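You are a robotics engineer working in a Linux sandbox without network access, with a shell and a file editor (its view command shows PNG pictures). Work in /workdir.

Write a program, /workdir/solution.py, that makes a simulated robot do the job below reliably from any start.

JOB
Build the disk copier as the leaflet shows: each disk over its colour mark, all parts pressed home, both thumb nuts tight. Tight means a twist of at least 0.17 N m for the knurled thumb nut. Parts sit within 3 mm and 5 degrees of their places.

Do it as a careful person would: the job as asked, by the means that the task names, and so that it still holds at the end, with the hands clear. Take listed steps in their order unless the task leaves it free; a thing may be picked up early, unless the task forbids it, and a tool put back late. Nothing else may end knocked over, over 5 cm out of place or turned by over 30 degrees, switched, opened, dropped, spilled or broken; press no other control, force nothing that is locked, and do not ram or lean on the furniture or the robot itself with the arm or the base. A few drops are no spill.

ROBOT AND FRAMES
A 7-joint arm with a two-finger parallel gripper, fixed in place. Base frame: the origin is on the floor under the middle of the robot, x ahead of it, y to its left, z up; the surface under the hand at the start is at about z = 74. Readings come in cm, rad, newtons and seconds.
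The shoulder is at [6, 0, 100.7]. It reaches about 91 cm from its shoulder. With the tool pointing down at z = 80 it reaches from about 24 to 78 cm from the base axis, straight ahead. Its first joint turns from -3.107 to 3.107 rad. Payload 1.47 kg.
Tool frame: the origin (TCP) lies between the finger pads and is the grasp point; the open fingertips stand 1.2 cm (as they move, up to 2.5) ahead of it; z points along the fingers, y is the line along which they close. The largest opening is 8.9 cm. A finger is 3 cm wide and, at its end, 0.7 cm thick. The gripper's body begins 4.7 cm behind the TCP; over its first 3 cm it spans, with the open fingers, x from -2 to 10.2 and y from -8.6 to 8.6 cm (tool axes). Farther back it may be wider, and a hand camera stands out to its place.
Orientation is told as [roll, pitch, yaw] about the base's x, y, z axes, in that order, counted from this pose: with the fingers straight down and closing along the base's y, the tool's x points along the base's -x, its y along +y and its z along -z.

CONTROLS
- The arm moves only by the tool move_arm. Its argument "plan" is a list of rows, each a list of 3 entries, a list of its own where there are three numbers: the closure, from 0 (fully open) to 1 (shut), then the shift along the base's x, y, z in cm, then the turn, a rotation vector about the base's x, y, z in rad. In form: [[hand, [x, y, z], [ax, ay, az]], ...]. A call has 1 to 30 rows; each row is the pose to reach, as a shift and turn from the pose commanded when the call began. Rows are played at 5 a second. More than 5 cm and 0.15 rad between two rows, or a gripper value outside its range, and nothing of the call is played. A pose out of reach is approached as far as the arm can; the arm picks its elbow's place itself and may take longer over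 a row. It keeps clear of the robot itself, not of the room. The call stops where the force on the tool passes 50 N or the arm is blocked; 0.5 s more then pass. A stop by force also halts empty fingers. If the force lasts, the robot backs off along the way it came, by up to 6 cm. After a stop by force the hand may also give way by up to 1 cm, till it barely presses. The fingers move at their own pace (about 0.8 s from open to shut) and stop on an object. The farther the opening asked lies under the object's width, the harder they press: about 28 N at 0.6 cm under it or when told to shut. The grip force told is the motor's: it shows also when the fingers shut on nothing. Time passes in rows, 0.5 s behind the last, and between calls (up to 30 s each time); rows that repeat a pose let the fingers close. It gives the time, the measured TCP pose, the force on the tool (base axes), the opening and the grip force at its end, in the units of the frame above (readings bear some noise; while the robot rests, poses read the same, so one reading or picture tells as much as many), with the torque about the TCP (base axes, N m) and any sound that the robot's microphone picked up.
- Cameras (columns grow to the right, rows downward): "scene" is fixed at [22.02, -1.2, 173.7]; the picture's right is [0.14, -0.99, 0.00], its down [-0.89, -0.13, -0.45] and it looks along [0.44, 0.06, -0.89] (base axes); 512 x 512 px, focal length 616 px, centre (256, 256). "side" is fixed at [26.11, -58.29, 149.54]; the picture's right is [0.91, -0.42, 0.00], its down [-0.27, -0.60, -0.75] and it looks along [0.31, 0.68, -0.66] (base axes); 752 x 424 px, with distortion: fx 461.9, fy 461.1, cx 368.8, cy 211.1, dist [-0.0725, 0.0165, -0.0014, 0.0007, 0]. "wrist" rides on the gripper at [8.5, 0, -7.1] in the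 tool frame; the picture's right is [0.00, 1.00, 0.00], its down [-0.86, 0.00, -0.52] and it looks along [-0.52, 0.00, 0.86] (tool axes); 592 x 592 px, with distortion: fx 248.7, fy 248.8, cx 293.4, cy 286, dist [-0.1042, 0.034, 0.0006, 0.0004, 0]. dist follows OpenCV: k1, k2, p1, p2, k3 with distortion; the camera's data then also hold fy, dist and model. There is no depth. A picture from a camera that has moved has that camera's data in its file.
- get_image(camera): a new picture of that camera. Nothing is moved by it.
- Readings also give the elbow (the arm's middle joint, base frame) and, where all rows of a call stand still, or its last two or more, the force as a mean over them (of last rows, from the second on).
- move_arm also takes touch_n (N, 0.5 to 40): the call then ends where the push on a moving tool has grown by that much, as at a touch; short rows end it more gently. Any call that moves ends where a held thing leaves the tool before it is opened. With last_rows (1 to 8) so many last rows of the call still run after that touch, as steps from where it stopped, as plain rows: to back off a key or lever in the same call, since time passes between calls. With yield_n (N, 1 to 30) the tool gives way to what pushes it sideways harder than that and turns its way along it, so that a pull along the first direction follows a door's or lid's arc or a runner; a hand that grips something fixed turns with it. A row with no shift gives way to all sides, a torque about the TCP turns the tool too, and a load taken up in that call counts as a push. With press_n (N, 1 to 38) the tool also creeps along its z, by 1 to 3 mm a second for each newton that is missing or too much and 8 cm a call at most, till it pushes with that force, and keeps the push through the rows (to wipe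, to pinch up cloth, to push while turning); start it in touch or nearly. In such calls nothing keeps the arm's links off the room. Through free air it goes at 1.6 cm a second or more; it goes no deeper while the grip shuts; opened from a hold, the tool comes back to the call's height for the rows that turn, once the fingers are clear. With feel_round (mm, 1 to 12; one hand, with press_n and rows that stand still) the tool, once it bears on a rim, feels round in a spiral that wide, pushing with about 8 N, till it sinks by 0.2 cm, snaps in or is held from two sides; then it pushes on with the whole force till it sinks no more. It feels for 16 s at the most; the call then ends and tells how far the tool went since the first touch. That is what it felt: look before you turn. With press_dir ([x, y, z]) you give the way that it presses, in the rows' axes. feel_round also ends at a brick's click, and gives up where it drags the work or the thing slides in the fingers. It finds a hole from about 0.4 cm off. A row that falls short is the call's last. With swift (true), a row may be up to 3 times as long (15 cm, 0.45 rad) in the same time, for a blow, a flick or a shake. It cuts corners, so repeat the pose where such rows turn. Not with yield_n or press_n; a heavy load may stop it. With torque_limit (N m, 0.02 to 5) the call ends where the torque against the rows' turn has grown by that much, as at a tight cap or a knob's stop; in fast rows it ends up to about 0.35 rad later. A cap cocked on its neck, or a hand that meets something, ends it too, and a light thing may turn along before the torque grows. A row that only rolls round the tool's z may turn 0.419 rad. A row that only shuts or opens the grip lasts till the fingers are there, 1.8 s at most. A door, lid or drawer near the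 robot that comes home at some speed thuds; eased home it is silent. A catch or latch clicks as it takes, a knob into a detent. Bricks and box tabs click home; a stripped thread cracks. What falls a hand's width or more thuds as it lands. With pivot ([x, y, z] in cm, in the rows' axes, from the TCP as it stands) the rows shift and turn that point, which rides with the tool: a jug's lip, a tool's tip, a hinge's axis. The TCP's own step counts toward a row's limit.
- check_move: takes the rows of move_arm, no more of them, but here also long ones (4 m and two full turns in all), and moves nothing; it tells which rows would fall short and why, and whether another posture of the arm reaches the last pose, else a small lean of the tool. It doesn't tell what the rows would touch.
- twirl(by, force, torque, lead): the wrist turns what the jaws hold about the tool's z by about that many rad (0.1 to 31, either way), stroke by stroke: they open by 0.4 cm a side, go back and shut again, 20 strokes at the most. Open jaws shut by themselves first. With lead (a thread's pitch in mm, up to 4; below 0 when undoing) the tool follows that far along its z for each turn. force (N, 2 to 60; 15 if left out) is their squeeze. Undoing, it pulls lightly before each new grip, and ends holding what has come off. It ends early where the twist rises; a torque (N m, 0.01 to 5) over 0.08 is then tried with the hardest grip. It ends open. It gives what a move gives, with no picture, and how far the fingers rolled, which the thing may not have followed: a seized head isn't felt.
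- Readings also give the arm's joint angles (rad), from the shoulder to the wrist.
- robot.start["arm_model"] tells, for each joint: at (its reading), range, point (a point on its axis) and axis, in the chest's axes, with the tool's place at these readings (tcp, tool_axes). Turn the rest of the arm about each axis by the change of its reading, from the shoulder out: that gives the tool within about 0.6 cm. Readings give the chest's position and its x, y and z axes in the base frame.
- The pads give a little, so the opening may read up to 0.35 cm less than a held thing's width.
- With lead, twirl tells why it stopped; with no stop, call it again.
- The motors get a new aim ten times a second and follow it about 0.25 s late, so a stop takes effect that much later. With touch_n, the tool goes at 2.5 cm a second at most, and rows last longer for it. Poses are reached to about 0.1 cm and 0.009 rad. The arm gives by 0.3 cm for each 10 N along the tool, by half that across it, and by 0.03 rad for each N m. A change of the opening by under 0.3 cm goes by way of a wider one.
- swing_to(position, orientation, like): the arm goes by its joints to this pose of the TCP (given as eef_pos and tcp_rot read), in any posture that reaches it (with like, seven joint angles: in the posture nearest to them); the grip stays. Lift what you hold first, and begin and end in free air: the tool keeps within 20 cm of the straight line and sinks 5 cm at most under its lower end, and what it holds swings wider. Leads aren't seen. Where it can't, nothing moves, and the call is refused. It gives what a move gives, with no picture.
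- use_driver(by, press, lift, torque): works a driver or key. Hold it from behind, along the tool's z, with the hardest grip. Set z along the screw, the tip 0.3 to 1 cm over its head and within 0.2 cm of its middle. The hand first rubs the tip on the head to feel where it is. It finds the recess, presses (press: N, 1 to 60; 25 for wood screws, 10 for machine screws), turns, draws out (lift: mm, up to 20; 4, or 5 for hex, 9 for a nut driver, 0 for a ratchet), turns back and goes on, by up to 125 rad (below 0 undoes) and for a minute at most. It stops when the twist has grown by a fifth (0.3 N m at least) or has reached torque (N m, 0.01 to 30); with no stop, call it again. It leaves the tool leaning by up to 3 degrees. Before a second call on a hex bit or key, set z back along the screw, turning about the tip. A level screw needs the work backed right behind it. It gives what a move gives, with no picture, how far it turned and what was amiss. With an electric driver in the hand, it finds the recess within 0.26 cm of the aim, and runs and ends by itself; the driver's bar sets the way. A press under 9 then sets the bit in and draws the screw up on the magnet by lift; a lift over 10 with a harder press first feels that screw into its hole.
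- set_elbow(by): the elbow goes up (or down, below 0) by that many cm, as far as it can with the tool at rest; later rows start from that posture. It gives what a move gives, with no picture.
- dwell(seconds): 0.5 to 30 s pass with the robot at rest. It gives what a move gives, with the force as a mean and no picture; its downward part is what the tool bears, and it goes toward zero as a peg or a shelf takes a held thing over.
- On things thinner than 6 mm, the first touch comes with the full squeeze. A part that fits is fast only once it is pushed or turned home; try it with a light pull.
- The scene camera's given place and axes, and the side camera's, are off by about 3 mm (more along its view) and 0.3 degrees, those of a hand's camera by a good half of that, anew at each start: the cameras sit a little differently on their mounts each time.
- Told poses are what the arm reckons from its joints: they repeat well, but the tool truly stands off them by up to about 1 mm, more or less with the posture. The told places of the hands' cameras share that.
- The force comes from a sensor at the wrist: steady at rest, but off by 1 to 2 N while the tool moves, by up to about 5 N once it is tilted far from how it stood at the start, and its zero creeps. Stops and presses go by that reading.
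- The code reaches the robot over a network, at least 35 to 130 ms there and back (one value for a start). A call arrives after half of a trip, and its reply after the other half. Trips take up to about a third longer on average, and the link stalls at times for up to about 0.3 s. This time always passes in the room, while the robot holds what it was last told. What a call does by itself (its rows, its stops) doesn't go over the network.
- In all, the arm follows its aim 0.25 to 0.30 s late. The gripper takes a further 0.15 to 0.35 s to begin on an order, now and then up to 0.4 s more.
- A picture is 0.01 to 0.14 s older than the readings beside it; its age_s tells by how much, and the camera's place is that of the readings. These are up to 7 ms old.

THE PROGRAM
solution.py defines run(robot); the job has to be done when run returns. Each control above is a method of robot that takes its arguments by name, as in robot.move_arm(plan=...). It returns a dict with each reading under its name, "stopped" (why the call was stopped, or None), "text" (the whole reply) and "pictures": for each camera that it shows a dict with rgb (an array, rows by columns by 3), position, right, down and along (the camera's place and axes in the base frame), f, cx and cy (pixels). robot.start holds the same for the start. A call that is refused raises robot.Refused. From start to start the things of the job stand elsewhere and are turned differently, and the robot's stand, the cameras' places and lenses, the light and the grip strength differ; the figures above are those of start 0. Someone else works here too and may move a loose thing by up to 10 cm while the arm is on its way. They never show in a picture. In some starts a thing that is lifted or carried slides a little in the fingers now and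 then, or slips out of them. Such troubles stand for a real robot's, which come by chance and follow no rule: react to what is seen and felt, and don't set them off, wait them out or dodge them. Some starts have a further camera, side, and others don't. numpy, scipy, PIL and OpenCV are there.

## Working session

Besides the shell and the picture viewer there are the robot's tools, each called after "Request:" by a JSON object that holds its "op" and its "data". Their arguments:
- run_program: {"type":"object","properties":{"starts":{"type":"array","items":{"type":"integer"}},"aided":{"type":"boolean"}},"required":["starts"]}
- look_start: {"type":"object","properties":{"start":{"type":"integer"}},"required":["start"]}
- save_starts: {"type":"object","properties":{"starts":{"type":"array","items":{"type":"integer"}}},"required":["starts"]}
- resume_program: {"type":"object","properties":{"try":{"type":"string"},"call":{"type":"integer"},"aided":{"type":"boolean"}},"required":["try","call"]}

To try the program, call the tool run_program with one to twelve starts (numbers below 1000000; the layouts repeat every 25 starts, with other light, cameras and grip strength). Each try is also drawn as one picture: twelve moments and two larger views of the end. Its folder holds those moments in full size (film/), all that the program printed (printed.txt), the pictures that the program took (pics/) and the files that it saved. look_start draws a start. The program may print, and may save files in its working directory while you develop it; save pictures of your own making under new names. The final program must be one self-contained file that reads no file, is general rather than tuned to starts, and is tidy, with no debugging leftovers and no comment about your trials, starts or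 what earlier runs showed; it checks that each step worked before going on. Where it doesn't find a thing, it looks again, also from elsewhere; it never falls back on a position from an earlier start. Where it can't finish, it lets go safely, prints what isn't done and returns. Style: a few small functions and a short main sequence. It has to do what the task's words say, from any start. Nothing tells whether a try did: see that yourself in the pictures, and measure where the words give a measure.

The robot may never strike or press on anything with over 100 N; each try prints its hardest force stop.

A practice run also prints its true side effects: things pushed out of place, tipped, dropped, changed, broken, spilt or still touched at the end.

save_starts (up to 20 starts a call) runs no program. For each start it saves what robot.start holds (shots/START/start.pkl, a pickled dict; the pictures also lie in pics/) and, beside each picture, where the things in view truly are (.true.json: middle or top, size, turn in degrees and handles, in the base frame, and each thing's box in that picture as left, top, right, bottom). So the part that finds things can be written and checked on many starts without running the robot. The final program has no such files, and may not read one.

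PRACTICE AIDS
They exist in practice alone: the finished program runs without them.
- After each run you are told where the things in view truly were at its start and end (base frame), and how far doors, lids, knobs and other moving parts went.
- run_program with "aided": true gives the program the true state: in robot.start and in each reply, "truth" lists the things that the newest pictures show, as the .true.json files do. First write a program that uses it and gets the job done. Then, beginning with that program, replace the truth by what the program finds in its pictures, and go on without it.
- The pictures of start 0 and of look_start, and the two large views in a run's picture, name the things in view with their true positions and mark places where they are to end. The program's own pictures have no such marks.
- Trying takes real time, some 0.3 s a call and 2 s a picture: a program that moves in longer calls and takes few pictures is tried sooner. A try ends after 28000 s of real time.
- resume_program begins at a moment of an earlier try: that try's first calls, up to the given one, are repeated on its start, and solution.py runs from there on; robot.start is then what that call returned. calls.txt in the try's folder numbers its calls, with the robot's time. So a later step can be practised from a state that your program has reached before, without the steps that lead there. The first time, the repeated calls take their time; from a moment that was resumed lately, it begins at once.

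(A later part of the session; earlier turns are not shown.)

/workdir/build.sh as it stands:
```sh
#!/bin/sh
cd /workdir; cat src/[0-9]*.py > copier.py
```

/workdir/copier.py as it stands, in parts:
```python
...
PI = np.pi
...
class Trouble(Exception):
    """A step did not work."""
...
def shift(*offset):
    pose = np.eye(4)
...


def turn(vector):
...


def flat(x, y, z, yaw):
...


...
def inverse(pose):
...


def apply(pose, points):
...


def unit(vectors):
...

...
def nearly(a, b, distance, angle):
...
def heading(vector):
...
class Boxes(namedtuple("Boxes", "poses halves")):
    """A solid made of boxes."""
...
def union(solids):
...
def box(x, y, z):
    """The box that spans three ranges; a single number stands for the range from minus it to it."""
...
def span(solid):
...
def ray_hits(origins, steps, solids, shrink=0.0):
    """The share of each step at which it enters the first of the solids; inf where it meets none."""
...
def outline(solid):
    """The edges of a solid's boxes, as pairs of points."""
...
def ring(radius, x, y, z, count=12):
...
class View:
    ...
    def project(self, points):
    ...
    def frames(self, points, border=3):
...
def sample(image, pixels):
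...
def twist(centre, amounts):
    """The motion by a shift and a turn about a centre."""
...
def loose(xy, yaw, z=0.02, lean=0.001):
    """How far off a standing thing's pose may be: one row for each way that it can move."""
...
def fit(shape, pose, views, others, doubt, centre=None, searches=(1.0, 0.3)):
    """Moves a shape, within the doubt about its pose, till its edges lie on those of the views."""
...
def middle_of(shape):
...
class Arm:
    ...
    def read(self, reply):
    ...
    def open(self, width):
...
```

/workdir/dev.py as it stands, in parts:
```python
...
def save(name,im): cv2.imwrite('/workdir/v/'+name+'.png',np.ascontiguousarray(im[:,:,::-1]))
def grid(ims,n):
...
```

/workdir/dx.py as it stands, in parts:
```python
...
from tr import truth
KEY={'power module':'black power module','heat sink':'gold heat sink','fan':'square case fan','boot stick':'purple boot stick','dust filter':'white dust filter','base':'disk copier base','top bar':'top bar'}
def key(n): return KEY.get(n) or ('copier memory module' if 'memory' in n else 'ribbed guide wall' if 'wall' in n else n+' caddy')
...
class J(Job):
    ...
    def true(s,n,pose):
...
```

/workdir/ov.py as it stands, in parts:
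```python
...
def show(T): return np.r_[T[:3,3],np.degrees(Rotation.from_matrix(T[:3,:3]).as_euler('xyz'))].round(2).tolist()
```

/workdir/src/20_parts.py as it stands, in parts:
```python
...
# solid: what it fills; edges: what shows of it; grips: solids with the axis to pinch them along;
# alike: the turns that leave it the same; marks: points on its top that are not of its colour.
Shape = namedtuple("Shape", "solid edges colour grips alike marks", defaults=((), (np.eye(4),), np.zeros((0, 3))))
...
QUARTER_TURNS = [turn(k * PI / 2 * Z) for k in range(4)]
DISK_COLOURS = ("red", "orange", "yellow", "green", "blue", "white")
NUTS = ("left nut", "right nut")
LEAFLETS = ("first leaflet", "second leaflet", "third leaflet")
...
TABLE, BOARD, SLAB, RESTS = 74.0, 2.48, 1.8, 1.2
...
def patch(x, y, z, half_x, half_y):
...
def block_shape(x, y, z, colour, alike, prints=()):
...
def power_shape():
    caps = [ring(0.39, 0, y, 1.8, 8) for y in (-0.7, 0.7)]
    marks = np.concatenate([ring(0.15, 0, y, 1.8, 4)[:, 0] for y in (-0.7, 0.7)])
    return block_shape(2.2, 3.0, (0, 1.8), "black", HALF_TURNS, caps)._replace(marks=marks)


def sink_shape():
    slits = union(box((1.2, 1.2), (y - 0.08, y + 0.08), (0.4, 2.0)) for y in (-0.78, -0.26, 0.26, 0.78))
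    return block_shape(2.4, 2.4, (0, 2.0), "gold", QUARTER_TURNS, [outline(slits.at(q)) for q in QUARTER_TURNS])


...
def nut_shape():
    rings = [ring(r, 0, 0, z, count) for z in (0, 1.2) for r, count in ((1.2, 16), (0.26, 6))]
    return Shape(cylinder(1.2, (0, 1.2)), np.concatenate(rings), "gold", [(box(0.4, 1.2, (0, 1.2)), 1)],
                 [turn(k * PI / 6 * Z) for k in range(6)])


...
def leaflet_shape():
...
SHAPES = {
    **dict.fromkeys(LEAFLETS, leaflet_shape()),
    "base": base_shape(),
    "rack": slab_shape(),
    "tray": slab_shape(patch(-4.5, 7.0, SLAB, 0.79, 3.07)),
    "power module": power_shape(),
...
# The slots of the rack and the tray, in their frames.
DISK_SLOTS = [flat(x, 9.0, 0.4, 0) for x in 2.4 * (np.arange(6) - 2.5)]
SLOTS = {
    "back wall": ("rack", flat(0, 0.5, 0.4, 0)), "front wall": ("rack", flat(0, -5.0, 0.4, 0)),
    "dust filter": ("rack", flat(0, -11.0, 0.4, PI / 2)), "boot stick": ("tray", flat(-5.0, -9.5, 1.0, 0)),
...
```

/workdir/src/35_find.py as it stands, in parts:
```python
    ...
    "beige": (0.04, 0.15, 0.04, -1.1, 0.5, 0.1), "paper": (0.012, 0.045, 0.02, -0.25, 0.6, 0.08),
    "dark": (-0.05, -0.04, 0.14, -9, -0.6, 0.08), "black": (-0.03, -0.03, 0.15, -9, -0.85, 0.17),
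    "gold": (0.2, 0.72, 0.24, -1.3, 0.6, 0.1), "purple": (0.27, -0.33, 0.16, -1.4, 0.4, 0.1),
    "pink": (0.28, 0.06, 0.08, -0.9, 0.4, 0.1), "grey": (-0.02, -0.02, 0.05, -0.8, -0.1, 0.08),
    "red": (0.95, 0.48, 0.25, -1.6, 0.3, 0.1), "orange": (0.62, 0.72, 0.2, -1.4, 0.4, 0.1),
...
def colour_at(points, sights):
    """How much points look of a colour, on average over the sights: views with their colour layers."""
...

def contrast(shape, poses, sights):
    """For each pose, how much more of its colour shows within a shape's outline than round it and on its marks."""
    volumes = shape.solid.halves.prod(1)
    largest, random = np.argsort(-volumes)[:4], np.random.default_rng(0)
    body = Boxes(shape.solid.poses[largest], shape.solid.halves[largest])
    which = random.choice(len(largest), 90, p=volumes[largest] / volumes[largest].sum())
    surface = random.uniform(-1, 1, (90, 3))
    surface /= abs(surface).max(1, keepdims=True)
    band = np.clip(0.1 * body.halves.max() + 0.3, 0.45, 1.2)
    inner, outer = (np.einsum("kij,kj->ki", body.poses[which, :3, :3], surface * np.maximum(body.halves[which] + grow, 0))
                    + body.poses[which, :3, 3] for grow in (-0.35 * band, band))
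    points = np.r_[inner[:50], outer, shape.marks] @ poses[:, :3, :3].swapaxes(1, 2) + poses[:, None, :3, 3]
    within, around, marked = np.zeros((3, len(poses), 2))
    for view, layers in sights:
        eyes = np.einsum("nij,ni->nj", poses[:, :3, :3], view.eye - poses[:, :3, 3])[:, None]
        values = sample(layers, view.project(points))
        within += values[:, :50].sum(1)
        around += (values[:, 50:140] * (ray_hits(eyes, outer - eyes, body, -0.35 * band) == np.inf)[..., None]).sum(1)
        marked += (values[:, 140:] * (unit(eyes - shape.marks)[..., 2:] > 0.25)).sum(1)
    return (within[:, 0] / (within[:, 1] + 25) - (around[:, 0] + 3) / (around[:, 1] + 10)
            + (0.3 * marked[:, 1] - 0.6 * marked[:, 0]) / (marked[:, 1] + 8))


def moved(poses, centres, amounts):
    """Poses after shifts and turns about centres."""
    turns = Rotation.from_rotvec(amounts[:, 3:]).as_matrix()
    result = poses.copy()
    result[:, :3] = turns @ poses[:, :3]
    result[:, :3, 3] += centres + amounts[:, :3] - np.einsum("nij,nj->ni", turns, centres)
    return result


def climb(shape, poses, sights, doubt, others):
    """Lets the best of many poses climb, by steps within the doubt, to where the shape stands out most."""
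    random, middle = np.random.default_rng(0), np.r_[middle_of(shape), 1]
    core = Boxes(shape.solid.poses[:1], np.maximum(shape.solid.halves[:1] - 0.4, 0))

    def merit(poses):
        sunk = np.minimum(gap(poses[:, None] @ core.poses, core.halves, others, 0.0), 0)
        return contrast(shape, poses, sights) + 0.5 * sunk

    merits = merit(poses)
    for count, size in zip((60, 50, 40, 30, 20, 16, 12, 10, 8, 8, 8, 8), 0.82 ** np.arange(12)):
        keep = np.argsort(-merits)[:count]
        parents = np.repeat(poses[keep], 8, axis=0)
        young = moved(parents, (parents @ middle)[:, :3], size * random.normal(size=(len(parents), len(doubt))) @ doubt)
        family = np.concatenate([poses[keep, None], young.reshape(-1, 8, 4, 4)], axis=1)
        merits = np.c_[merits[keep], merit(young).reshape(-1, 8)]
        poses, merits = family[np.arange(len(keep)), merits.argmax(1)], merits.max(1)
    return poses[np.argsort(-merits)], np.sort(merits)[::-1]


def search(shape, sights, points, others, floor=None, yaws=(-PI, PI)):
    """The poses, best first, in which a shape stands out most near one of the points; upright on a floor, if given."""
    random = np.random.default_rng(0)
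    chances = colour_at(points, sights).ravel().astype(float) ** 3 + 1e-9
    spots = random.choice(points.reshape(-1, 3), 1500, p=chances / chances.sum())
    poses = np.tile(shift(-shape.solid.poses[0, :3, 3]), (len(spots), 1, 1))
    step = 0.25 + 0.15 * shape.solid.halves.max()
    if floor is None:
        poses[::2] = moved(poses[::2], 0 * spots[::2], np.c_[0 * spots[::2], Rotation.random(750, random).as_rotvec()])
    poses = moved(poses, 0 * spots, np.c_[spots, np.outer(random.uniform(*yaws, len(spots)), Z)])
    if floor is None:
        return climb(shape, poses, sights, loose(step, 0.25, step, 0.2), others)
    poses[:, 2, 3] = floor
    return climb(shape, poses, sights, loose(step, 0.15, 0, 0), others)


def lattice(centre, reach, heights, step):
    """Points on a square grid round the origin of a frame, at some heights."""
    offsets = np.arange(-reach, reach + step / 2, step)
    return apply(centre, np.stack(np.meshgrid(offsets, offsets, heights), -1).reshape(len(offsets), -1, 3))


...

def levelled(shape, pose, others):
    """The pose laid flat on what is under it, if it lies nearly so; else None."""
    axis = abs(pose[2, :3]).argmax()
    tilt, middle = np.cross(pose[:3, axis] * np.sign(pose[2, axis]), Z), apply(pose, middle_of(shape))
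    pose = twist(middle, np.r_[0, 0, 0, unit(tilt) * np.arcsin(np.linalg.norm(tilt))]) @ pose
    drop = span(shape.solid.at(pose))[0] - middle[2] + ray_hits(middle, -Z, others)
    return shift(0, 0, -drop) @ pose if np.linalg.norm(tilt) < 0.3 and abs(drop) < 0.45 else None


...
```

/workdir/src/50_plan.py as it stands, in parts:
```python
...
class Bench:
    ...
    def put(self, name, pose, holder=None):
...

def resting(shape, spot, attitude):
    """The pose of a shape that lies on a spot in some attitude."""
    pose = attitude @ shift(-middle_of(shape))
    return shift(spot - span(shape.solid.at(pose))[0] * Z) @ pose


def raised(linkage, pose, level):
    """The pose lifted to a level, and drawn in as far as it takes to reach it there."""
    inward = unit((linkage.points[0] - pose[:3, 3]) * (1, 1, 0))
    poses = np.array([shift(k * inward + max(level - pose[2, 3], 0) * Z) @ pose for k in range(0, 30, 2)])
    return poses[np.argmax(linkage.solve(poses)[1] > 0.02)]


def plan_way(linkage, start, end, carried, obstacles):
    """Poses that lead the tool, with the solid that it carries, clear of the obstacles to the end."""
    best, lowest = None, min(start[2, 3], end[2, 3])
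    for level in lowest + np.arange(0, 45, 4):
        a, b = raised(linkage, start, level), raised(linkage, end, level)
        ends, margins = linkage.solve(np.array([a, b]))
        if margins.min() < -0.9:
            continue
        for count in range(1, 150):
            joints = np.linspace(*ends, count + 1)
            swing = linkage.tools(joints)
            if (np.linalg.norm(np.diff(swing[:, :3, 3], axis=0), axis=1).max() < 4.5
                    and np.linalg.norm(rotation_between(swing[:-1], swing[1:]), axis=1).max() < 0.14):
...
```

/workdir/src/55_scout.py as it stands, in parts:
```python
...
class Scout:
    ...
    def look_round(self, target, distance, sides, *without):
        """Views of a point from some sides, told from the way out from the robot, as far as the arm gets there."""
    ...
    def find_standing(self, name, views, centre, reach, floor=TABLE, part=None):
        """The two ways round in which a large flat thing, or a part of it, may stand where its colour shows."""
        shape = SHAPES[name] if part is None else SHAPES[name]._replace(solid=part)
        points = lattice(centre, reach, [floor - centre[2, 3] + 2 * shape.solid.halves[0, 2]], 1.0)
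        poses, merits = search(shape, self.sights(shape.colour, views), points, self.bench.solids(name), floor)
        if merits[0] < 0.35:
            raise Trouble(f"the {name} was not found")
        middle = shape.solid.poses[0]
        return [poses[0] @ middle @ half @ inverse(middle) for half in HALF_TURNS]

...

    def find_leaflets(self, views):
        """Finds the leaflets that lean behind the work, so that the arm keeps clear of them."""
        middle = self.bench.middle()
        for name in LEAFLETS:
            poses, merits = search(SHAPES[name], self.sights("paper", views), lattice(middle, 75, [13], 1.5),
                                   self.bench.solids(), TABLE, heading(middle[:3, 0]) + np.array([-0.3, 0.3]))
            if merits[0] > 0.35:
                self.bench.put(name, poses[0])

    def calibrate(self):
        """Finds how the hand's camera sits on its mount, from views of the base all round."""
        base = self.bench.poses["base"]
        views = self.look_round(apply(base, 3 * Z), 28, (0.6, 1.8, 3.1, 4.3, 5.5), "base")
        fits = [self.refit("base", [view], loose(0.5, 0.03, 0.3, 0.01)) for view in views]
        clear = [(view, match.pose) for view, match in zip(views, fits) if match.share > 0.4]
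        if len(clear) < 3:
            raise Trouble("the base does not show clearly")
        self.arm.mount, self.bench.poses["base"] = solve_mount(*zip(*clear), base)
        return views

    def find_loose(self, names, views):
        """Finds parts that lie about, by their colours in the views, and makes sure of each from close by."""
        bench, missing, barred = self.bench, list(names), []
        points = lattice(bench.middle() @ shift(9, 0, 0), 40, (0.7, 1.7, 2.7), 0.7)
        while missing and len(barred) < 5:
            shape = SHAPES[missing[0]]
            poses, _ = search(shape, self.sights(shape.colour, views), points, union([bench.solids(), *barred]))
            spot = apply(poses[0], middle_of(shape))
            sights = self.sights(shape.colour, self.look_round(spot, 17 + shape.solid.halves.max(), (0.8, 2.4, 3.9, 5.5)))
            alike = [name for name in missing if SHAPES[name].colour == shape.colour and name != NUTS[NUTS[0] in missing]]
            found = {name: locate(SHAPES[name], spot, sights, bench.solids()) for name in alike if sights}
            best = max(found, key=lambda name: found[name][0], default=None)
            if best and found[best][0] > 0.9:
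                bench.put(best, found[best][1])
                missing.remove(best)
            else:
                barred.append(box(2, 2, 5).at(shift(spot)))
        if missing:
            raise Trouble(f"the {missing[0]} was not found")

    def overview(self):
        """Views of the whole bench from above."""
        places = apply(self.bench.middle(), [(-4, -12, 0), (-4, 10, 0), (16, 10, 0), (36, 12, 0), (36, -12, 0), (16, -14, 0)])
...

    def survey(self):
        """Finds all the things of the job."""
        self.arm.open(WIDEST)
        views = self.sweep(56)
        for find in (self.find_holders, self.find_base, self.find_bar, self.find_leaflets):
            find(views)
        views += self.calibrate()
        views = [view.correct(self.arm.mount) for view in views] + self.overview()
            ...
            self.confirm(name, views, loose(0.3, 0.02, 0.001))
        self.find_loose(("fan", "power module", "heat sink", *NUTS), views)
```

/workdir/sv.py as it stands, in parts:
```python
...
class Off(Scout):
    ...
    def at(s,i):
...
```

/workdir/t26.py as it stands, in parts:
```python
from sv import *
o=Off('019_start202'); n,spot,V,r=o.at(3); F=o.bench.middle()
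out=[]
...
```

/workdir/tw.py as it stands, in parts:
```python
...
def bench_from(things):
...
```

View /workdir/v/a.png

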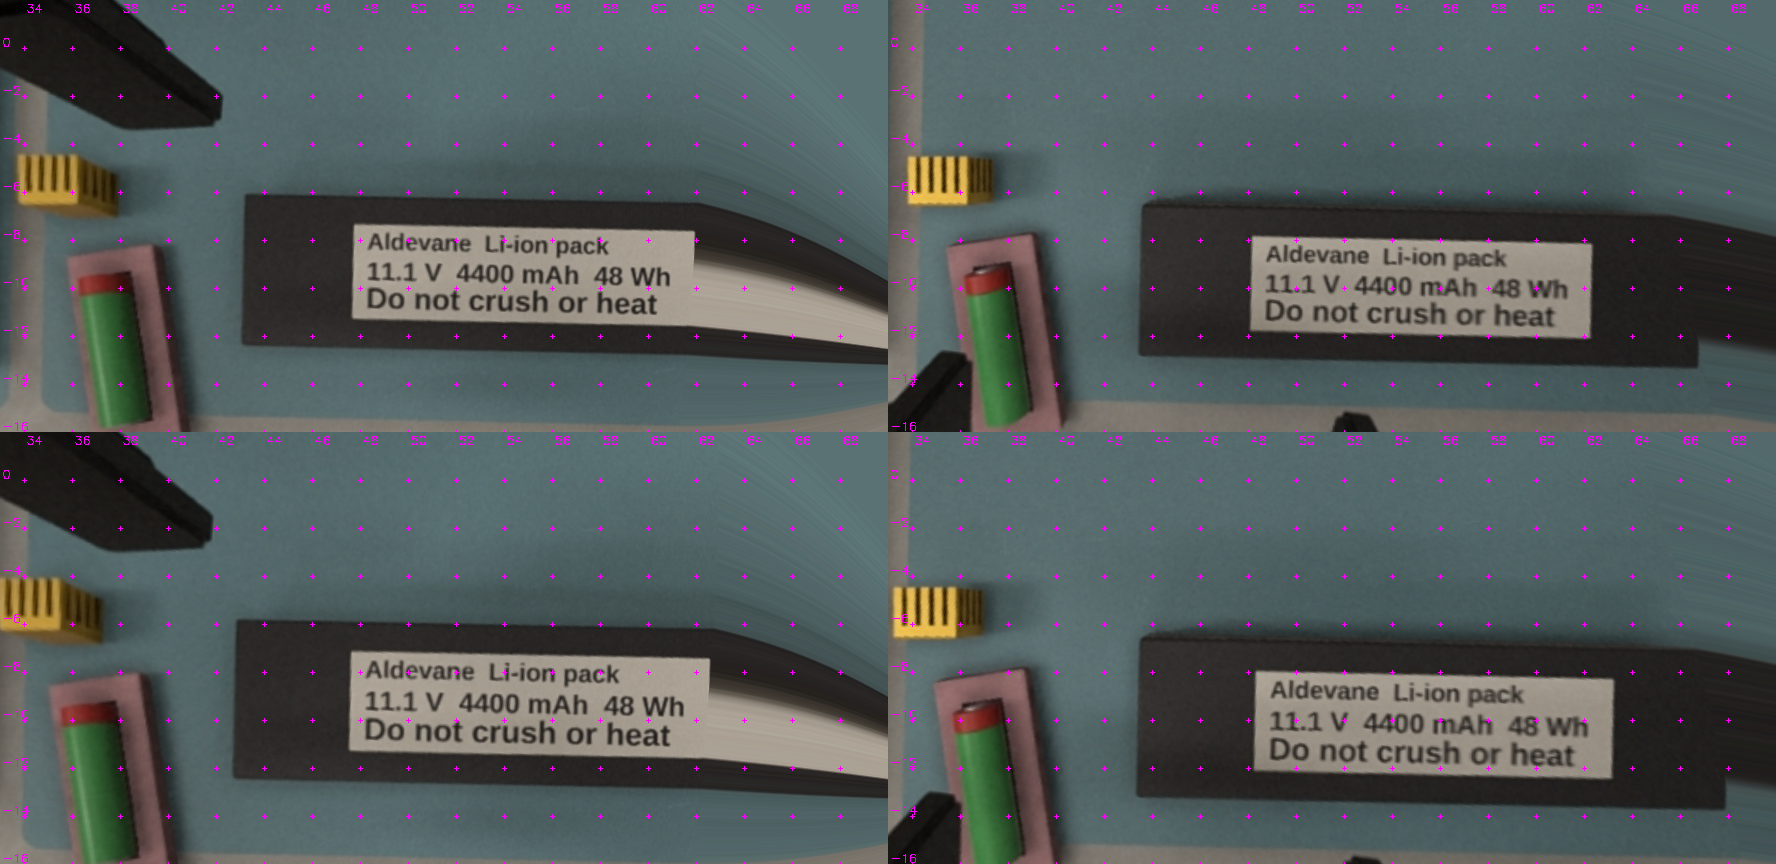

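```bash
cd /workdir && python - <<'E'
p='/workdir/src/35_find.py'; s=open(p).read()
s=s.replace('"black": (-0.03, -0.03, 0.15, -9, -0.85, 0.17)','"black": (-0.02, -0.03, 0.1, -9, -0.85, 0.17)')
s=s.replace('''    which = random.choice(len(largest), 90, p=volumes[largest] / volumes[largest].sum())
    surface = random.uniform(-1, 1, (90, 3))
    surface /= abs(surface).max(1, keepdims=True)
''','''    which = np.repeat(random.choice(len(largest), 24, p=volumes[largest] / volumes[largest].sum()), 4)
    surface = (random.uniform(-1, 1, (24, 1, 3)) * [(1, 1, 1), (1, -1, -1), (-1, 1, -1), (-1, -1, 1)]).reshape(-1, 3)
    surface /= abs(surface).max(1, keepdims=True)
''').replace('inner[:50]','inner[:48]').replace('values[:, :50]','values[:, :48]').replace('values[:, 50:140]','values[:, 48:144]').replace('values[:, 140:]','values[:, 144:]')
a=s.index('def search('); b=s.index('def lattice(')
s=s[:a]+'''def search(shape, sights, points, others, rest=None, yaws=(-PI, PI), count=1500):
    """Where near the points a shape stands out most, and how much: in any attitude, or shifted and turned from a rest."""
    random = np.random.default_rng(0)
    chances = colour_at(points, sights).ravel().astype(float) ** 3 + 1e-9
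    spots = random.choice(points.reshape(-1, 3), count, p=chances / chances.sum())
    poses, step = np.tile(np.eye(4) if rest is None else rest, (count, 1, 1)), 0.25 + 0.15 * shape.solid.halves.max()
    if rest is None:
        poses[::2, :3, :3] = Rotation.random(count // 2, random).as_matrix()
    middles = (poses @ shape.solid.poses[0])[:, :3, 3]
    poses = moved(poses, middles, np.c_[(spots - middles) * (1, 1, rest is None), np.outer(random.uniform(*yaws, count), Z)])
    return climb(shape, poses, sights, loose(step, 0.25, step, 0.2) if rest is None else loose(step, 0.15, 0, 0), others)


'''+s[b:]
s=s.replace('''    for count, size in zip((60, 50, 40, 30, 20, 16, 12, 10, 8, 8, 8, 8), 0.82 ** np.arange(12)):
        keep = np.argsort(-merits)[:count]
''','''    for count, size in zip(len(poses) / 25 * 0.8 ** np.arange(12), 0.82 ** np.arange(12)):
        keep = np.argsort(-merits)[:int(count) + 2]
''').replace("return poses[np.argsort(-merits)], np.sort(merits)[::-1]","return poses[merits.argmax()], merits.max()")
a=s.index('def levelled(')
s=s[:a]+'''def resting(shape, spot, attitude):
    """The pose of a shape that lies on a spot in some attitude."""
    pose = attitude @ shift(-middle_of(shape))
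    return shift(spot - span(shape.solid.at(pose))[0] * Z) @ pose


def locate(shape, spot, sights, others, floors):
    """How well a shape near a spot suits colours and edges, and its pose: flat on one of the floors, or leaning."""
    points, middle = lattice(shift(spot), shape.solid.halves.max(), (-0.5, 0, 0.5), 0.3), middle_of(shape)
    rests = [resting(shape, spot * (1, 1, 0) + floor * Z, attitude) for floor in floors for attitude in ATTITUDES]
    starts = [(*search(shape, sights, points, others, rest, count=200), loose(0.15, 0.08), 0.08)
              for rest in rests if abs(apply(rest, middle)[2] - spot[2]) < 1.2]
    rough, distinct = search(shape, sights, points, others)[0], []
    for vector in Rotation.create_group("O").as_rotvec():
        pose = rough @ twist(middle, np.r_[0, 0, 0, vector])
        if not any(nearly(pose, other @ alike, 99, 0.1) for other in distinct for alike in shape.alike):
            distinct.append(pose)
            starts.append((pose, contrast(shape, pose[None], sights)[0], loose(0.15, 0.1, 0.15, 0.1), 0))
    found, best = [], max(merit for _, merit, _, _ in starts)
    for pose, merit, doubt, bonus in starts:
        if merit > best - 0.2:
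            match = fit(shape, pose, [view for view, _ in sights], union([others, *floors.values()]), doubt)
            found.append((contrast(shape, match.pose[None], sights)[0] + match.share + bonus + 0.05 * pose[2, 2], match.pose))
    return max(found, key=lambda entry: entry[0])
'''
s=s.replace('union([others, *floors.values()])','others')
open(p,'w').write(s)

p='/workdir/src/50_plan.py'; s=open(p).read()
a=s.index('def resting('); b=s.index('def raised(')
s=s[:a]+s[b:]
open(p,'w').write(s)

p='/workdir/src/20_parts.py'; s=open(p).read()
s=s.replace('''DISK_COLOURS = ''','''ATTITUDES = [turn(k * PI / 2 * axis) for k, axis in ((0, X), (1, X), (-1, X), (1, Y), (-1, Y), (2, X))]
DISK_COLOURS = ''',1)
s=s.replace('''    **dict.fromkeys(LEAFLETS, leaflet_shape()),
''','''    **dict.fromkeys(LEAFLETS, leaflet_shape()),
    "battery": Shape(box(11.4, 3.1, (0, 3.1)), None, "dark"),
    "cell holder": Shape(union([box(1.85, 4.25, (0, 1.4)), box(1.0, 3.4, (1.4, 2.5))]), None, "pink"),
''')
s=s.replace('''    return block_shape(2.4, 2.4, (0, 2.0), "gold", QUARTER_TURNS, [outline(slits.at(q)) for q in QUARTER_TURNS])''','''    sides = [outline(slits.at(quarter)) for quarter in QUARTER_TURNS]
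    tops = [outline(patch(0, y, 2.0, 1.2, 0.08).at(quarter)) for y in rows for quarter in QUARTER_TURNS[:2]]
    return block_shape(2.4, 2.4, (0, 2.0), "gold", QUARTER_TURNS, sides + tops)''')
s=s.replace('''    slits = union(box((1.2, 1.2), (y - 0.08, y + 0.08), (0.4, 2.0)) for y in (-0.78, -0.26, 0.26, 0.78))''','''    rows = (-0.78, -0.26, 0.26, 0.78)
    slits = union(box((1.2, 1.2), (y - 0.08, y + 0.08), (0.4, 2.0)) for y in rows)''')
open(p,'w').write(s)

p='/workdir/src/55_scout.py'; s=open(p).read()
s=s.replace('''        poses, merits = search(shape, self.sights(shape.colour, views), points, self.bench.solids(name), floor)
        if merits[0] < 0.35:
            raise Trouble(f"the {name} was not found")
        middle = shape.solid.poses[0]
        return [poses[0] @ middle''','''        pose, merit = search(shape, self.sights(shape.colour, views), points, self.bench.solids(name), shift(floor * Z))
        if merit < 0.35:
            raise Trouble(f"the {name} was not found")
        middle = shape.solid.poses[0]
        return [pose @ middle''')
a=s.index('    def find_leaflets'); b=s.index('    def calibrate')
s=s[:a]+'''    def find_others(self, names, views):
        """Finds things that are no part of the job, where they are there, so as to keep clear of them."""
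        middle = self.bench.middle()
        for name in names:
            shape = SHAPES[name]
            if name in LEAFLETS:
                points, yaws = lattice(middle, 75, [13], 1.5), heading(middle[:3, 0]) + np.array([-0.3, 0.3])
            else:
                points, yaws = lattice(middle @ shift(50, 0, 0), 22, [1.5], 0.7), (-PI, PI)
            self.bench.poses.pop(name, None)
            pose, merit = search(shape, self.sights(shape.colour, views), points, self.bench.solids(), shift(TABLE * Z), yaws)
            if merit > 0.35:
                self.bench.put(name, pose)

'''+s[b:]
s=s.replace('''        for find in (self.find_holders, self.find_base, self.find_bar, self.find_leaflets):
            find(views)
''','''        for find in (self.find_holders, self.find_base, self.find_bar):
            find(views)
        self.find_others(LEAFLETS, views)
''').replace('''        self.find_loose(("fan"''','''        self.find_others(("battery", "cell holder"), views)
        self.find_loose(("fan"''')
a=s.index('    def find_loose'); b=s.index('    def overview')
s=s[:a]+'''    def guess(self, name, views, barred):
        """The point at which a loose part most likely lies."""
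        shape, points = SHAPES[name], lattice(self.bench.middle() @ shift(12, 0, 0), 43, (0.7, 1.7, 2.7), 0.7)
        pose, _ = search(shape, self.sights(shape.colour, views), points, union([self.bench.solids("rack", "tray"), *barred]))
        return apply(pose, middle_of(shape))

    def identify(self, names, spot, views):
        """Which of some parts of one colour lies at a spot, and how; None if none of them does."""
        sights, solids = self.sights(SHAPES[names[0]].colour, views), self.bench.solids()
        starts = lattice(shift(spot + 0.6 * Z), 0.7, [0], 0.7).reshape(-1, 3)
        floors = np.unique((starts[:, 2] - ray_hits(starts, -Z, solids)).round(1))
        found = {name: locate(SHAPES[name], spot, sights, self.bench.solids("rack", "tray"), floors) for name in names}
        best = max(found, key=lambda name: found[name][0])
        return (best, found[best][1]) if found[best][0] > 1.15 else None

    def find_loose(self, names, views):
        """Finds parts that lie about, by their colours in the views, and makes sure of each from close by."""
        missing, barred = list(names), []
        while missing and len(barred) < 6:
            shape = SHAPES[missing[0]]
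            spot = self.guess(missing[0], views, barred)
            close = self.look_round(spot, 17 + shape.solid.halves.max(), (0.8, 2.4, 3.9, 5.5))
            alike = [name for name in missing if SHAPES[name].colour == shape.colour and name != NUTS[NUTS[0] in missing]]
            found = self.identify(alike, spot, close) if close else None
            if found:
                self.bench.put(*found)
                missing.remove(found[0])
            else:
                barred.append(box(1.5, 1.5, 5).at(shift(spot)))
                views = close + self.overview()
        if missing:
            raise Trouble(f"the {missing[0]} was not found")

'''+s[b:]
open(p,'w').write(s)
E
./build.sh; cat > t27.py <<'E'
from sv import *
import sys,time
from ov import show
import dx,copier
def tr(o,n,pose):
    o.R=type('R',(),{'truth':o.T}); return dx.J.true(o,n,pose)
for s in sys.argv[2:]:
    o=Off(f'{sys.argv[1]}_start{s}'); print('==',s); t=time.time()
    o.find_others(("battery","cell holder"),o.views); F=o.bench.middle()
    print({n:show(inverse(F)@o.bench.poses[n]) for n in ("battery","cell holder") if n in o.bench.poses},round(time.time()-t,1))
    closes={tuple(l[2]):l[1] for l in o.looks}
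    missing=["fan","power module","heat sink",*NUTS]; loc=copier.locate
    def l2(shape,*a):
        r=loc(shape,*a); n=[k for k in SHAPES if SHAPES[k] is shape][0]; print('     ',n,round(r[0],2),show(r[1]),*tr(o,n,r[1])); return r
    copier.locate=l2; barred=[]
    while missing and len(barred)<3:
        t=time.time(); spot=o.guess(missing[0],o.views,barred); ks=min(closes,key=lambda k:np.linalg.norm(closes[k]-spot)); d=np.linalg.norm(closes[ks]-spot)
        print('  ',missing[0],spot.round(1),'close looks',round(d,1),round(time.time()-t,1))
        alike=[name for name in missing if SHAPES[name].colour == SHAPES[missing[0]].colour and name != NUTS[NUTS[0] in missing]]
        f=o.identify(alike,spot,[o.all[k] for k in ks] if d<5 else o.views[7:])
        if f: o.bench.put(*f); missing.remove(f[0])
        else: barred.append(box(1.5,1.5,5).at(shift(spot)))
    copier.locate=loc
E
(python t27.py 019 202 206 211 > v/o1.txt 2>&1 & python t27.py 019 215 217 200 > v/o2.txt 2>&1; wait); cat v/o1.txt v/o2.txt | sed "s/, /,/g"
```

```text
== 202
{'battery': [54.83,-9.33,0.0,0.0,0.0,0.52]} 8.7
   fan [ 42.1 -22.1  77.2] close looks 0.4 3.8
      fan 1.48 [42.16,-22.04,74.0,0.0,0.0,76.73] T [0.04,0.04,0.0] yaw 0.3 tilt 0
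      power module 0.67 [43.87,-22.4,78.32,-169.2,1.28,166.49] T [20.65,15.87,-0.74] yaw 4.5 tilt 0
   power module [19.6 -6.6 75.6] close looks 27.4 2.3
      power module 0.69 [19.15,-7.73,75.66,-131.78,36.91,123.17] T [45.72,1.69,1.52] yaw 47.8 tilt 0
   power module [20.5 16.2 76.5] close looks 44.0 2.0
      power module 0.68 [21.81,13.65,75.62,-12.92,-38.63,18.76] T [43.27,-20.37,0.39] yaw -27.8 tilt 0
   power module [19.4  2.9 75.3] close looks 33.9 2.1
      power module 0.52 [19.81,1.14,75.49,90.0,0.0,-92.39] T [45.59,-7.87,1.21] yaw 83.4 tilt 0
== 206
{'battery': [55.31,-8.74,0.0,0.0,0.0,1.26]} 5.8
   fan [ -2.5 -39.   77. ] close looks 0.1 1.8
      fan 1.58 [-2.41,-38.91,73.99,0.0,0.0,125.94] T [0.01,0.01,0.01] yaw 0.1 tilt 0
      power module 0.72 [-3.89,-41.09,77.92,-38.33,-83.0,-14.66] T [1.52,-18.43,-2.51] yaw 16.7 tilt 90
   power module [ -2.9 -58.6  75.4] close looks 0.3 2.4
      power module 1.63 [-2.77,-59.66,75.5,90.0,0.0,-176.87] T [-0.08,-0.03,0.0] yaw -1.1 tilt 90
   heat sink [  3.5 -58.6  75.7] close looks 0.2 1.8
      heat sink 1.42 [3.47,-59.52,75.19,-168.27,90.0,-84.37] T [-0.07,-0.07,0.01] yaw -10.6 tilt 90
      left nut 1.2 [3.44,-58.8,75.28,-6.63,-10.11,-135.81]
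   left nut [-27.5 -41.3  74.6] close looks 0.0 7.3
      left nut 1.85 [-27.53,-41.37,73.99,-0.0,-0.0,174.41]
   right nut [-17.7 -54.4  76.5] close looks 0.2 7.1
      right nut 1.85 [-17.67,-54.39,75.79,-0.0,-0.0,-111.89]
== 211
{'battery': [54.54,-8.45,0.0,0.0,0.0,-0.56]} 8.2
   fan [ 43.5 -11.   76.7] close looks 0.2 2.5
      fan 1.61 [43.42,-10.97,74.0,0.0,-0.01,-155.92] T [0.08,0.07,-0.0] yaw -0.1 tilt 0
      power module 0.93 [43.64,-12.14,75.5,90.0,0.0,70.27] T [31.21,-21.75,0.1] yaw -45.3 tilt 44
   power module [ 75.8 -34.5  75.7] close looks 0.4 3.5
      power module 1.74 [75.38,-33.66,75.02,-43.92,0.48,-155.63] T [0.07,0.03,-0.07] yaw 0.6 tilt 44
   heat sink [ 60.1 -32.2  76.4] close looks 0.2 2.4
      heat sink 1.57 [60.06,-32.1,75.81,0.0,0.0,-151.56] T [0.04,0.0,-0.01] yaw -89.4 tilt 0
      left nut 1.11 [59.97,-31.78,75.8,0.0,0.0,-25.36]
   left nut [ 61.6 -15.8  74.8] close looks 0.1 6.8
      left nut 1.85 [61.67,-15.7,74.01,0.0,0.0,108.19]
   right nut [ 48.1 -24.3  76.5] close looks 0.1 7.4
      right nut 1.83 [48.19,-24.27,75.81,-0.0,-0.0,-24.69]
== 215
{'battery': [55.33,-8.58,0.0,0.0,0.0,-178.47]} 6.2
   fan [-31.5 -58.6  77.2] close looks 0.2 2.1
      fan 1.59 [-31.6,-58.62,74.01,-0.0,-0.0,-92.0] T [0.0,0.02,-0.01] yaw 0.0 tilt 0
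      power module 0.77 [-33.56,-58.13,75.62,-85.62,66.0,175.1] T [23.5,9.02,-0.15] yaw -52.1 tilt 90
   power module [-10.  -50.1  75.3] close looks 0.4 2.8
      power module 1.8 [-10.96,-50.47,75.5,-90.0,0.0,-56.81] T [0.01,-0.02,-0.0] yaw -0.2 tilt 90
   heat sink [ 14.3 -60.9  77.1] close looks 0.1 2.3
      heat sink 1.6 [14.23,-60.96,75.83,0.0,0.0,136.6] T [0.07,0.06,-0.03] yaw -0.6 tilt 0
      left nut 1.16 [14.47,-60.93,77.04,-18.77,2.84,95.74]
   left nut [  0.7 -63.7  76.7] close looks 0.1 7.4
      left nut 1.79 [0.75,-63.75,75.82,0.0,-0.0,93.01]
   right nut [ -4.8 -66.6  75.3] close looks 0.0 6.9
      right nut 1.27 [-5.13,-66.62,74.8,14.24,-18.89,127.3]
== 217
{'battery': [54.96,-1.04,0.0,0.0,0.0,3.2]} 6.1
   fan [ 64.2 -21.8  77.7] close looks 12.3 1.9
      fan 1.24 [64.02,-21.76,75.78,0.0,-0.03,85.96] T [-0.02,-0.04,-1.38] yaw 0.0 tilt 0
      power module 1.05 [62.86,-20.72,76.76,62.69,-64.45,20.87] T [12.4,-15.5,-2.04] yaw -50.9 tilt 0
   power module [ 75.2 -37.1  75.1] close looks 0.3 1.9
      power module 1.82 [75.23,-37.04,74.0,0.0,-0.0,-29.67] T [-0.03,-0.06,0.0] yaw -0.3 tilt 0
   heat sink [ 66.2 -37.2  74.9] close looks 0.2 1.8
      heat sink 0.22 [67.13,-38.78,74.0,-0.0,0.0,13.44] T [-0.93,1.58,-0.0] yaw -79.4 tilt 0
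      left nut 0.19 [68.0,-38.35,75.11,90.0,0.0,-76.39]
   heat sink [62.2 -4.  75. ] close looks 0.1 1.9
      heat sink 1.12 [62.14,-4.13,76.0,180.0,0.0,-146.56] T [4.06,-33.07,-0.0] yaw 80.6 tilt 0
      left nut 1.87 [62.21,-4.13,73.99,0.0,-0.0,-150.05]
   heat sink [ 41.8 -29.8  75.2] close looks 0.2 2.6
      heat sink 1.06 [41.01,-29.71,75.2,90.01,-0.0,85.56] T [24.19,-7.41,-0.2] yaw 28.4 tilt 0
      right nut 1.59 [41.16,-29.66,75.1,90.0,0.0,78.78]
   heat sink [ 65.3 -34.7  76.6] close looks 1.2 1.9
      heat sink 0.35 [67.65,-32.05,76.55,-122.89,30.35,157.33] T [-1.37,-4.27,-1.09] yaw -43.3 tilt 0
   heat sink [ 63.5 -37.5  77.4] close looks 0.4 1.9
      heat sink 0.2 [65.59,-36.91,77.61,-33.54,18.13,42.71] T [0.79,-0.87,-3.4] yaw 71.3 tilt 0
== 200
{'battery': [53.97,-13.28,0.0,0.0,0.0,-7.31]} 5.6
   fan [51.7  6.5 76.9] close looks 0.1 1.9
      fan 1.54 [51.73,6.6,73.99,-0.0,0.0,168.11] T [-0.03,-0.1,0.01] yaw 0.9 tilt 0
      power module 0.82 [53.22,7.91,78.65,-110.75,20.59,70.75] T [21.61,-36.98,-3.45] yaw 2.3 tilt 0
   power module [ 73.9 -28.7  74.8] close looks 0.2 1.9
      power module 1.86 [74.06,-28.83,73.99,0.0,0.0,-106.96] T [-0.06,-0.07,0.01] yaw -0.0 tilt 0
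   heat sink [79.2  6.5 75.4] close looks 0.1 1.8
      heat sink 1.54 [78.38,6.0,75.18,133.25,-89.99,78.71] T [-0.03,-0.03,0.02] yaw 43.3 tilt 90
      left nut 1.19 [78.9,6.45,75.32,11.96,1.34,63.41]
   left nut [47.3  4.3 74.8] close looks 0.1 6.9
      left nut 1.87 [47.32,4.24,73.99,0.0,-0.0,13.72]
   right nut [ 57.5 -25.4  76.3] close looks 0.0 6.9
      right nut 1.84 [57.53,-25.43,75.79,0.0,-0.0,157.43]
```

```bash
cd /workdir && python - <<'E'
p='/workdir/src/20_parts.py'; s=open(p).read()
s=s.replace('''                 [turn(k * PI / 6 * Z) for k in range(6)])''','''                 [turn(k * PI / 6 * Z) for k in range(6)], ring(0.08, 0, 0, 1.2, 8)[:, 0])''')
s=s.replace('''SLOTS = {
''','''FAN_SLOT = flat(-4.5, 7.0, 0.4, 0)
SLOTS = {
''',1) if False else s.replace('''DISK_SLOTS = [''','''FAN_SLOT = flat(-4.5, 7.0, 0.4, 0)
DISK_SLOTS = [''')
open(p,'w').write(s)
p='/workdir/src/55_scout.py'; s=open(p).read()
s=s.replace('self.bench.solids("rack", "tray"), *barred','self.bench.solids(), *barred').replace('sights, self.bench.solids("rack", "tray"), floors','sights, solids, floors')
open(p,'w').write(s)
E
./build.sh; cat > t28.py <<'E'
from sv import *
from ov import *
np.set_printoptions(precision=2,suppress=True,linewidth=200)
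o=Off('019_start202'); o.find_others(("battery",),o.views); F=o.bench.middle()
pts=apply(F,[(36.3,-10.5,1.4),(39.6,-11,1.4),(37.7,-8.8,1.4)])
for v in o.views:
    if v.frames(pts).all():
        c=sample(cv2.GaussianBlur(v.rgb,None,.8),v.project(pts)[None])[0]/o.white; m=c.mean(1)+.045
        print(np.c_[(c[:,0]-c[:,1])/m,((c[:,0]+c[:,1])/2-c[:,2])/m,np.log(m-.035)].ravel())
T=bench_from(o.T); P=T.poses['power module']; sh=SHAPES['power module']
S=o.sights('black',o.views); print('truth',contrast(sh,P[None],S), [contrast(sh,P[None],[x])[0].round(2) for x in S])
o.bench.put('fan',T.poses['fan']); S=o.sights('black',o.views)
pts=lattice(F@shift(12,4,0),36,(.7,1.7,2.7),.7)
for k in range(3):
    p,m=search(sh,S,pts,o.bench.solids()); print(show(inverse(F)@p),m); o.bench.fixtures.append(box(2,2,5).at(shift(p[:3,3])))
print(show(inverse(F)@P),colour_at(apply(P,[[[0,0,.9]]]),S),(colour_at(pts,S)>.4).sum(),(colour_at(pts,S)>.6).sum())
E
python t28.py
```

```text
[-0.41  0.25 -0.31 -0.24 -0.19 -0.39  0.13  0.01 -0.18]
[-0.37  0.29 -0.48 -0.23 -0.21 -0.42  0.23  0.07 -0.18]
[-0.11  0.36 -1.04 -0.29 -0.18 -0.52 -0.   -0.07 -0.44]
[-0.21  0.3  -0.76 -0.31 -0.15 -0.5   0.06 -0.03 -0.38]
[ 0.18  0.42 -1.03 -0.31 -0.15 -0.48  0.09 -0.01 -0.36]
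[ 0.16  0.46 -0.56 -0.25 -0.21 -0.21  0.23  0.07 -0.06]
[ 0.39  0.49 -0.73 -0.26 -0.21 -0.32  0.23  0.07 -0.17]
[-0.54  0.27 -0.47 -0.24 -0.2  -0.4   0.19  0.05 -0.21]
[-0.22  0.33 -0.8  -0.26 -0.2  -0.49  0.12 -0.   -0.33]
truth [0.33] [np.float64(0.08), np.float64(0.06), np.float64(-0.1), np.float64(-0.09), np.float64(-0.0), np.float64(-0.3), np.float64(-0.3), np.float64(0.2), np.float64(0.17), np.float64(0.04), np.float64(0.0), np.float64(0.11), np.float64(0.04), np.float64(-0.02), np.float64(0.01), np.float64(-0.3), np.float64(0.15), np.float64(0.15)]
[11.8, 5.34, 1.58, -4.97, 6.35, 23.38] 0.33017097867203954
[20.66, 32.92, 3.2, -169.87, 33.25, -90.88] 0.3444662391235652
[-4.9, 2.55, 1.76, 6.67, 10.06, 74.55] 0.4009564129402673
[-4.67, 2.9, 1.8, 0.0, 0.0, -100.23] [[0.43]] 1088 218
```

```bash
cd /workdir && python - <<'E'
p='/workdir/src/20_parts.py'; s=open(p).read()
s=s.replace('marks: points on its top that are not of its colour.','marks: eight points on its top that lack its colour, and eight that have it.')
s=s.replace('''    marks = np.concatenate([ring(0.15, 0, y, 1.8, 4)[:, 0] for y in (-0.7, 0.7)])
''','''    marks = np.concatenate([ring(r, 0, y, 1.8, 4)[:, 0] for r in (0.1, 0.47) for y in (-0.7, 0.7)])
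''')
s=s.replace('ring(0.08, 0, 0, 1.2, 8)[:, 0])','np.concatenate([ring(r, 0, 0, 1.2, 8)[:, 0] for r in (0.08, 0.7)]))')
open(p,'w').write(s)
p='/workdir/src/35_find.py'; s=open(p).read()
a=s.index('def contrast('); b=s.index('def moved(')
s=s[:a]+'''def probes(shape):
    """A shape's largest boxes, a width of border that suits it, and points just within them and at that width outside."""
    volumes = shape.solid.halves.prod(1)
    largest, random = np.argsort(-volumes)[:4], np.random.default_rng(0)
    body = Boxes(shape.solid.poses[largest], shape.solid.halves[largest])
    which = np.repeat(random.choice(len(largest), 24, p=volumes[largest] / volumes[largest].sum()), 4)
    surface = (random.uniform(-1, 1, (24, 1, 3)) * [(1, 1, 1), (1, -1, -1), (-1, 1, -1), (-1, -1, 1)]).reshape(-1, 3)
    surface /= abs(surface).max(1, keepdims=True)
    border = np.clip(0.1 * body.halves.max() + 0.3, 0.45, 1.2)
    inner, outer = (np.einsum("kij,kj->ki", body.poses[which, :3, :3], surface * np.maximum(body.halves[which] + grow, 0))
                    + body.poses[which, :3, 3] for grow in (-0.35 * border, border))
    return body, border, inner[:48], outer


def contrast(shape, poses, sights):
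    """For each pose, how much more of its colour shows within a shape's outline than round it, and how well its marks show."""
    body, border, inner, outer = probes(shape)
    points = np.r_[inner, outer, shape.marks] @ poses[:, :3, :3].swapaxes(1, 2) + poses[:, None, :3, 3]
    within, around, on_marks, by_marks = np.zeros((4, len(poses), 2))
    for view, layers in sights:
        eyes = np.einsum("nij,ni->nj", poses[:, :3, :3], view.eye - poses[:, :3, 3])[:, None]
        inside, outside, marks = np.split(sample(layers, view.project(points)), np.cumsum([len(inner), len(outer)]), axis=1)
        marks = marks * (unit(eyes - shape.marks)[..., 2:] > 0.25)
        within += inside.sum(1)
        around += (outside * (ray_hits(eyes, outer - eyes, body, -0.35 * border) == np.inf)[..., None]).sum(1)
        on_marks += marks[:, :8].sum(1)
        by_marks += marks[:, 8:].sum(1)
    marked = (by_marks[:, 0] - on_marks[:, 0] - 0.15 * by_marks[:, 1]) / (by_marks[:, 1] + 8)
    return within[:, 0] / (within[:, 1] + 25) - (around[:, 0] + 3) / (around[:, 1] + 10) + np.minimum(marked, 0.3)


'''+s[b:]
s=s.replace('"pink": (0.28, 0.06, 0.08,','"pink": (0.24, 0.06, 0.08,')
open(p,'w').write(s)
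E
./build.sh; cat > t28.py <<'E'
from sv import *
from ov import *
np.set_printoptions(precision=2,suppress=True,linewidth=200)
o=Off('019_start202'); o.find_others(("battery",),o.views); F=o.bench.middle()
p,m=search(SHAPES['cell holder'],o.sights('pink',o.views),lattice(F@shift(50,0,0),22,[1.5],.7),o.bench.solids(),shift(0,0,74)); print(show(inverse(F)@p),m)
T=bench_from(o.T); P=T.poses['power module']; sh=SHAPES['power module']
S=o.sights('black',o.views); print('truth',contrast(sh,P[None],S), np.array([contrast(sh,P[None],[x])[0].round(2) for x in S]))
o.bench.put('fan',T.poses['fan']); S=o.sights('black',o.views)
pts=lattice(F@shift(12,4,0),36,(.7,1.7,2.7),.7)
for k in range(4):
    p,m=search(sh,S,pts,o.bench.solids()); print(show(inverse(F)@p),m); o.bench.fixtures.append(box(2,2,5).at(shift(p[:3,3])))
print(show(inverse(F)@P),colour_at(apply(P,[[[0,0,.9]]]),S),(colour_at(pts,S)>.4).sum(),(colour_at(pts,S)>.6).sum())
E
python t28.py
```

```text
[37.37, -12.43, 0.0, 0.0, 0.0, 6.87] 0.36665601000405423
truth [0.38] [-0.07  0.06 -0.06 -0.    0.08 -0.3  -0.3   0.16  0.32  0.17  0.16  0.24  0.09  0.14  0.04 -0.3   0.14  0.3 ]
[-3.6, 2.27, 1.61, 8.52, -4.56, 9.16] 0.45898449392986196
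[20.71, 34.01, 1.14, 1.61, 14.05, 73.75] 0.36538929986757396
[43.32, 35.02, 0.77, 20.35, 3.77, -178.1] 0.3898277929506737
[46.31, 36.06, 0.12, 14.25, -1.25, 177.8] 0.411984220068821
[-4.67, 2.9, 1.8, 0.0, 0.0, -100.23] [[0.43]] 1088 218
```

```bash
cd /workdir && cat > t29.py <<'E'
from sv import *
o=Off('019_start202'); T=bench_from(o.T); P=T.poses['power module']; c=apply(P,[0,0,.9]); out=[];o2=[]
for v,L in o.sights('black',o.views):
    if v.frames(c[None])[0] and len(out)<9:
        u=v.project(c); k=200/(9*249/np.linalg.norm(c-v.eye)); M=np.array([[k,0,100-k*u[0]],[0,k,100-k*u[1]]])
        w=lambda im:cv2.warpAffine(im,M,(200,200),flags=cv2.INTER_LINEAR)
        if sample(L,u[None,None])[0,0,1]<.5: continue
        out.append(np.clip(w(v.rgb)*1.4,0,255).astype(np.uint8)); l=w(L); o2.append((np.dstack([l[...,0],l[...,0],np.maximum(l[...,0],.5*(1-l[...,1]))])*255).astype(np.uint8))
dev.save('a',dev.grid(out+o2,len(out)))
E
python t29.py
```

```text
(no output)
```

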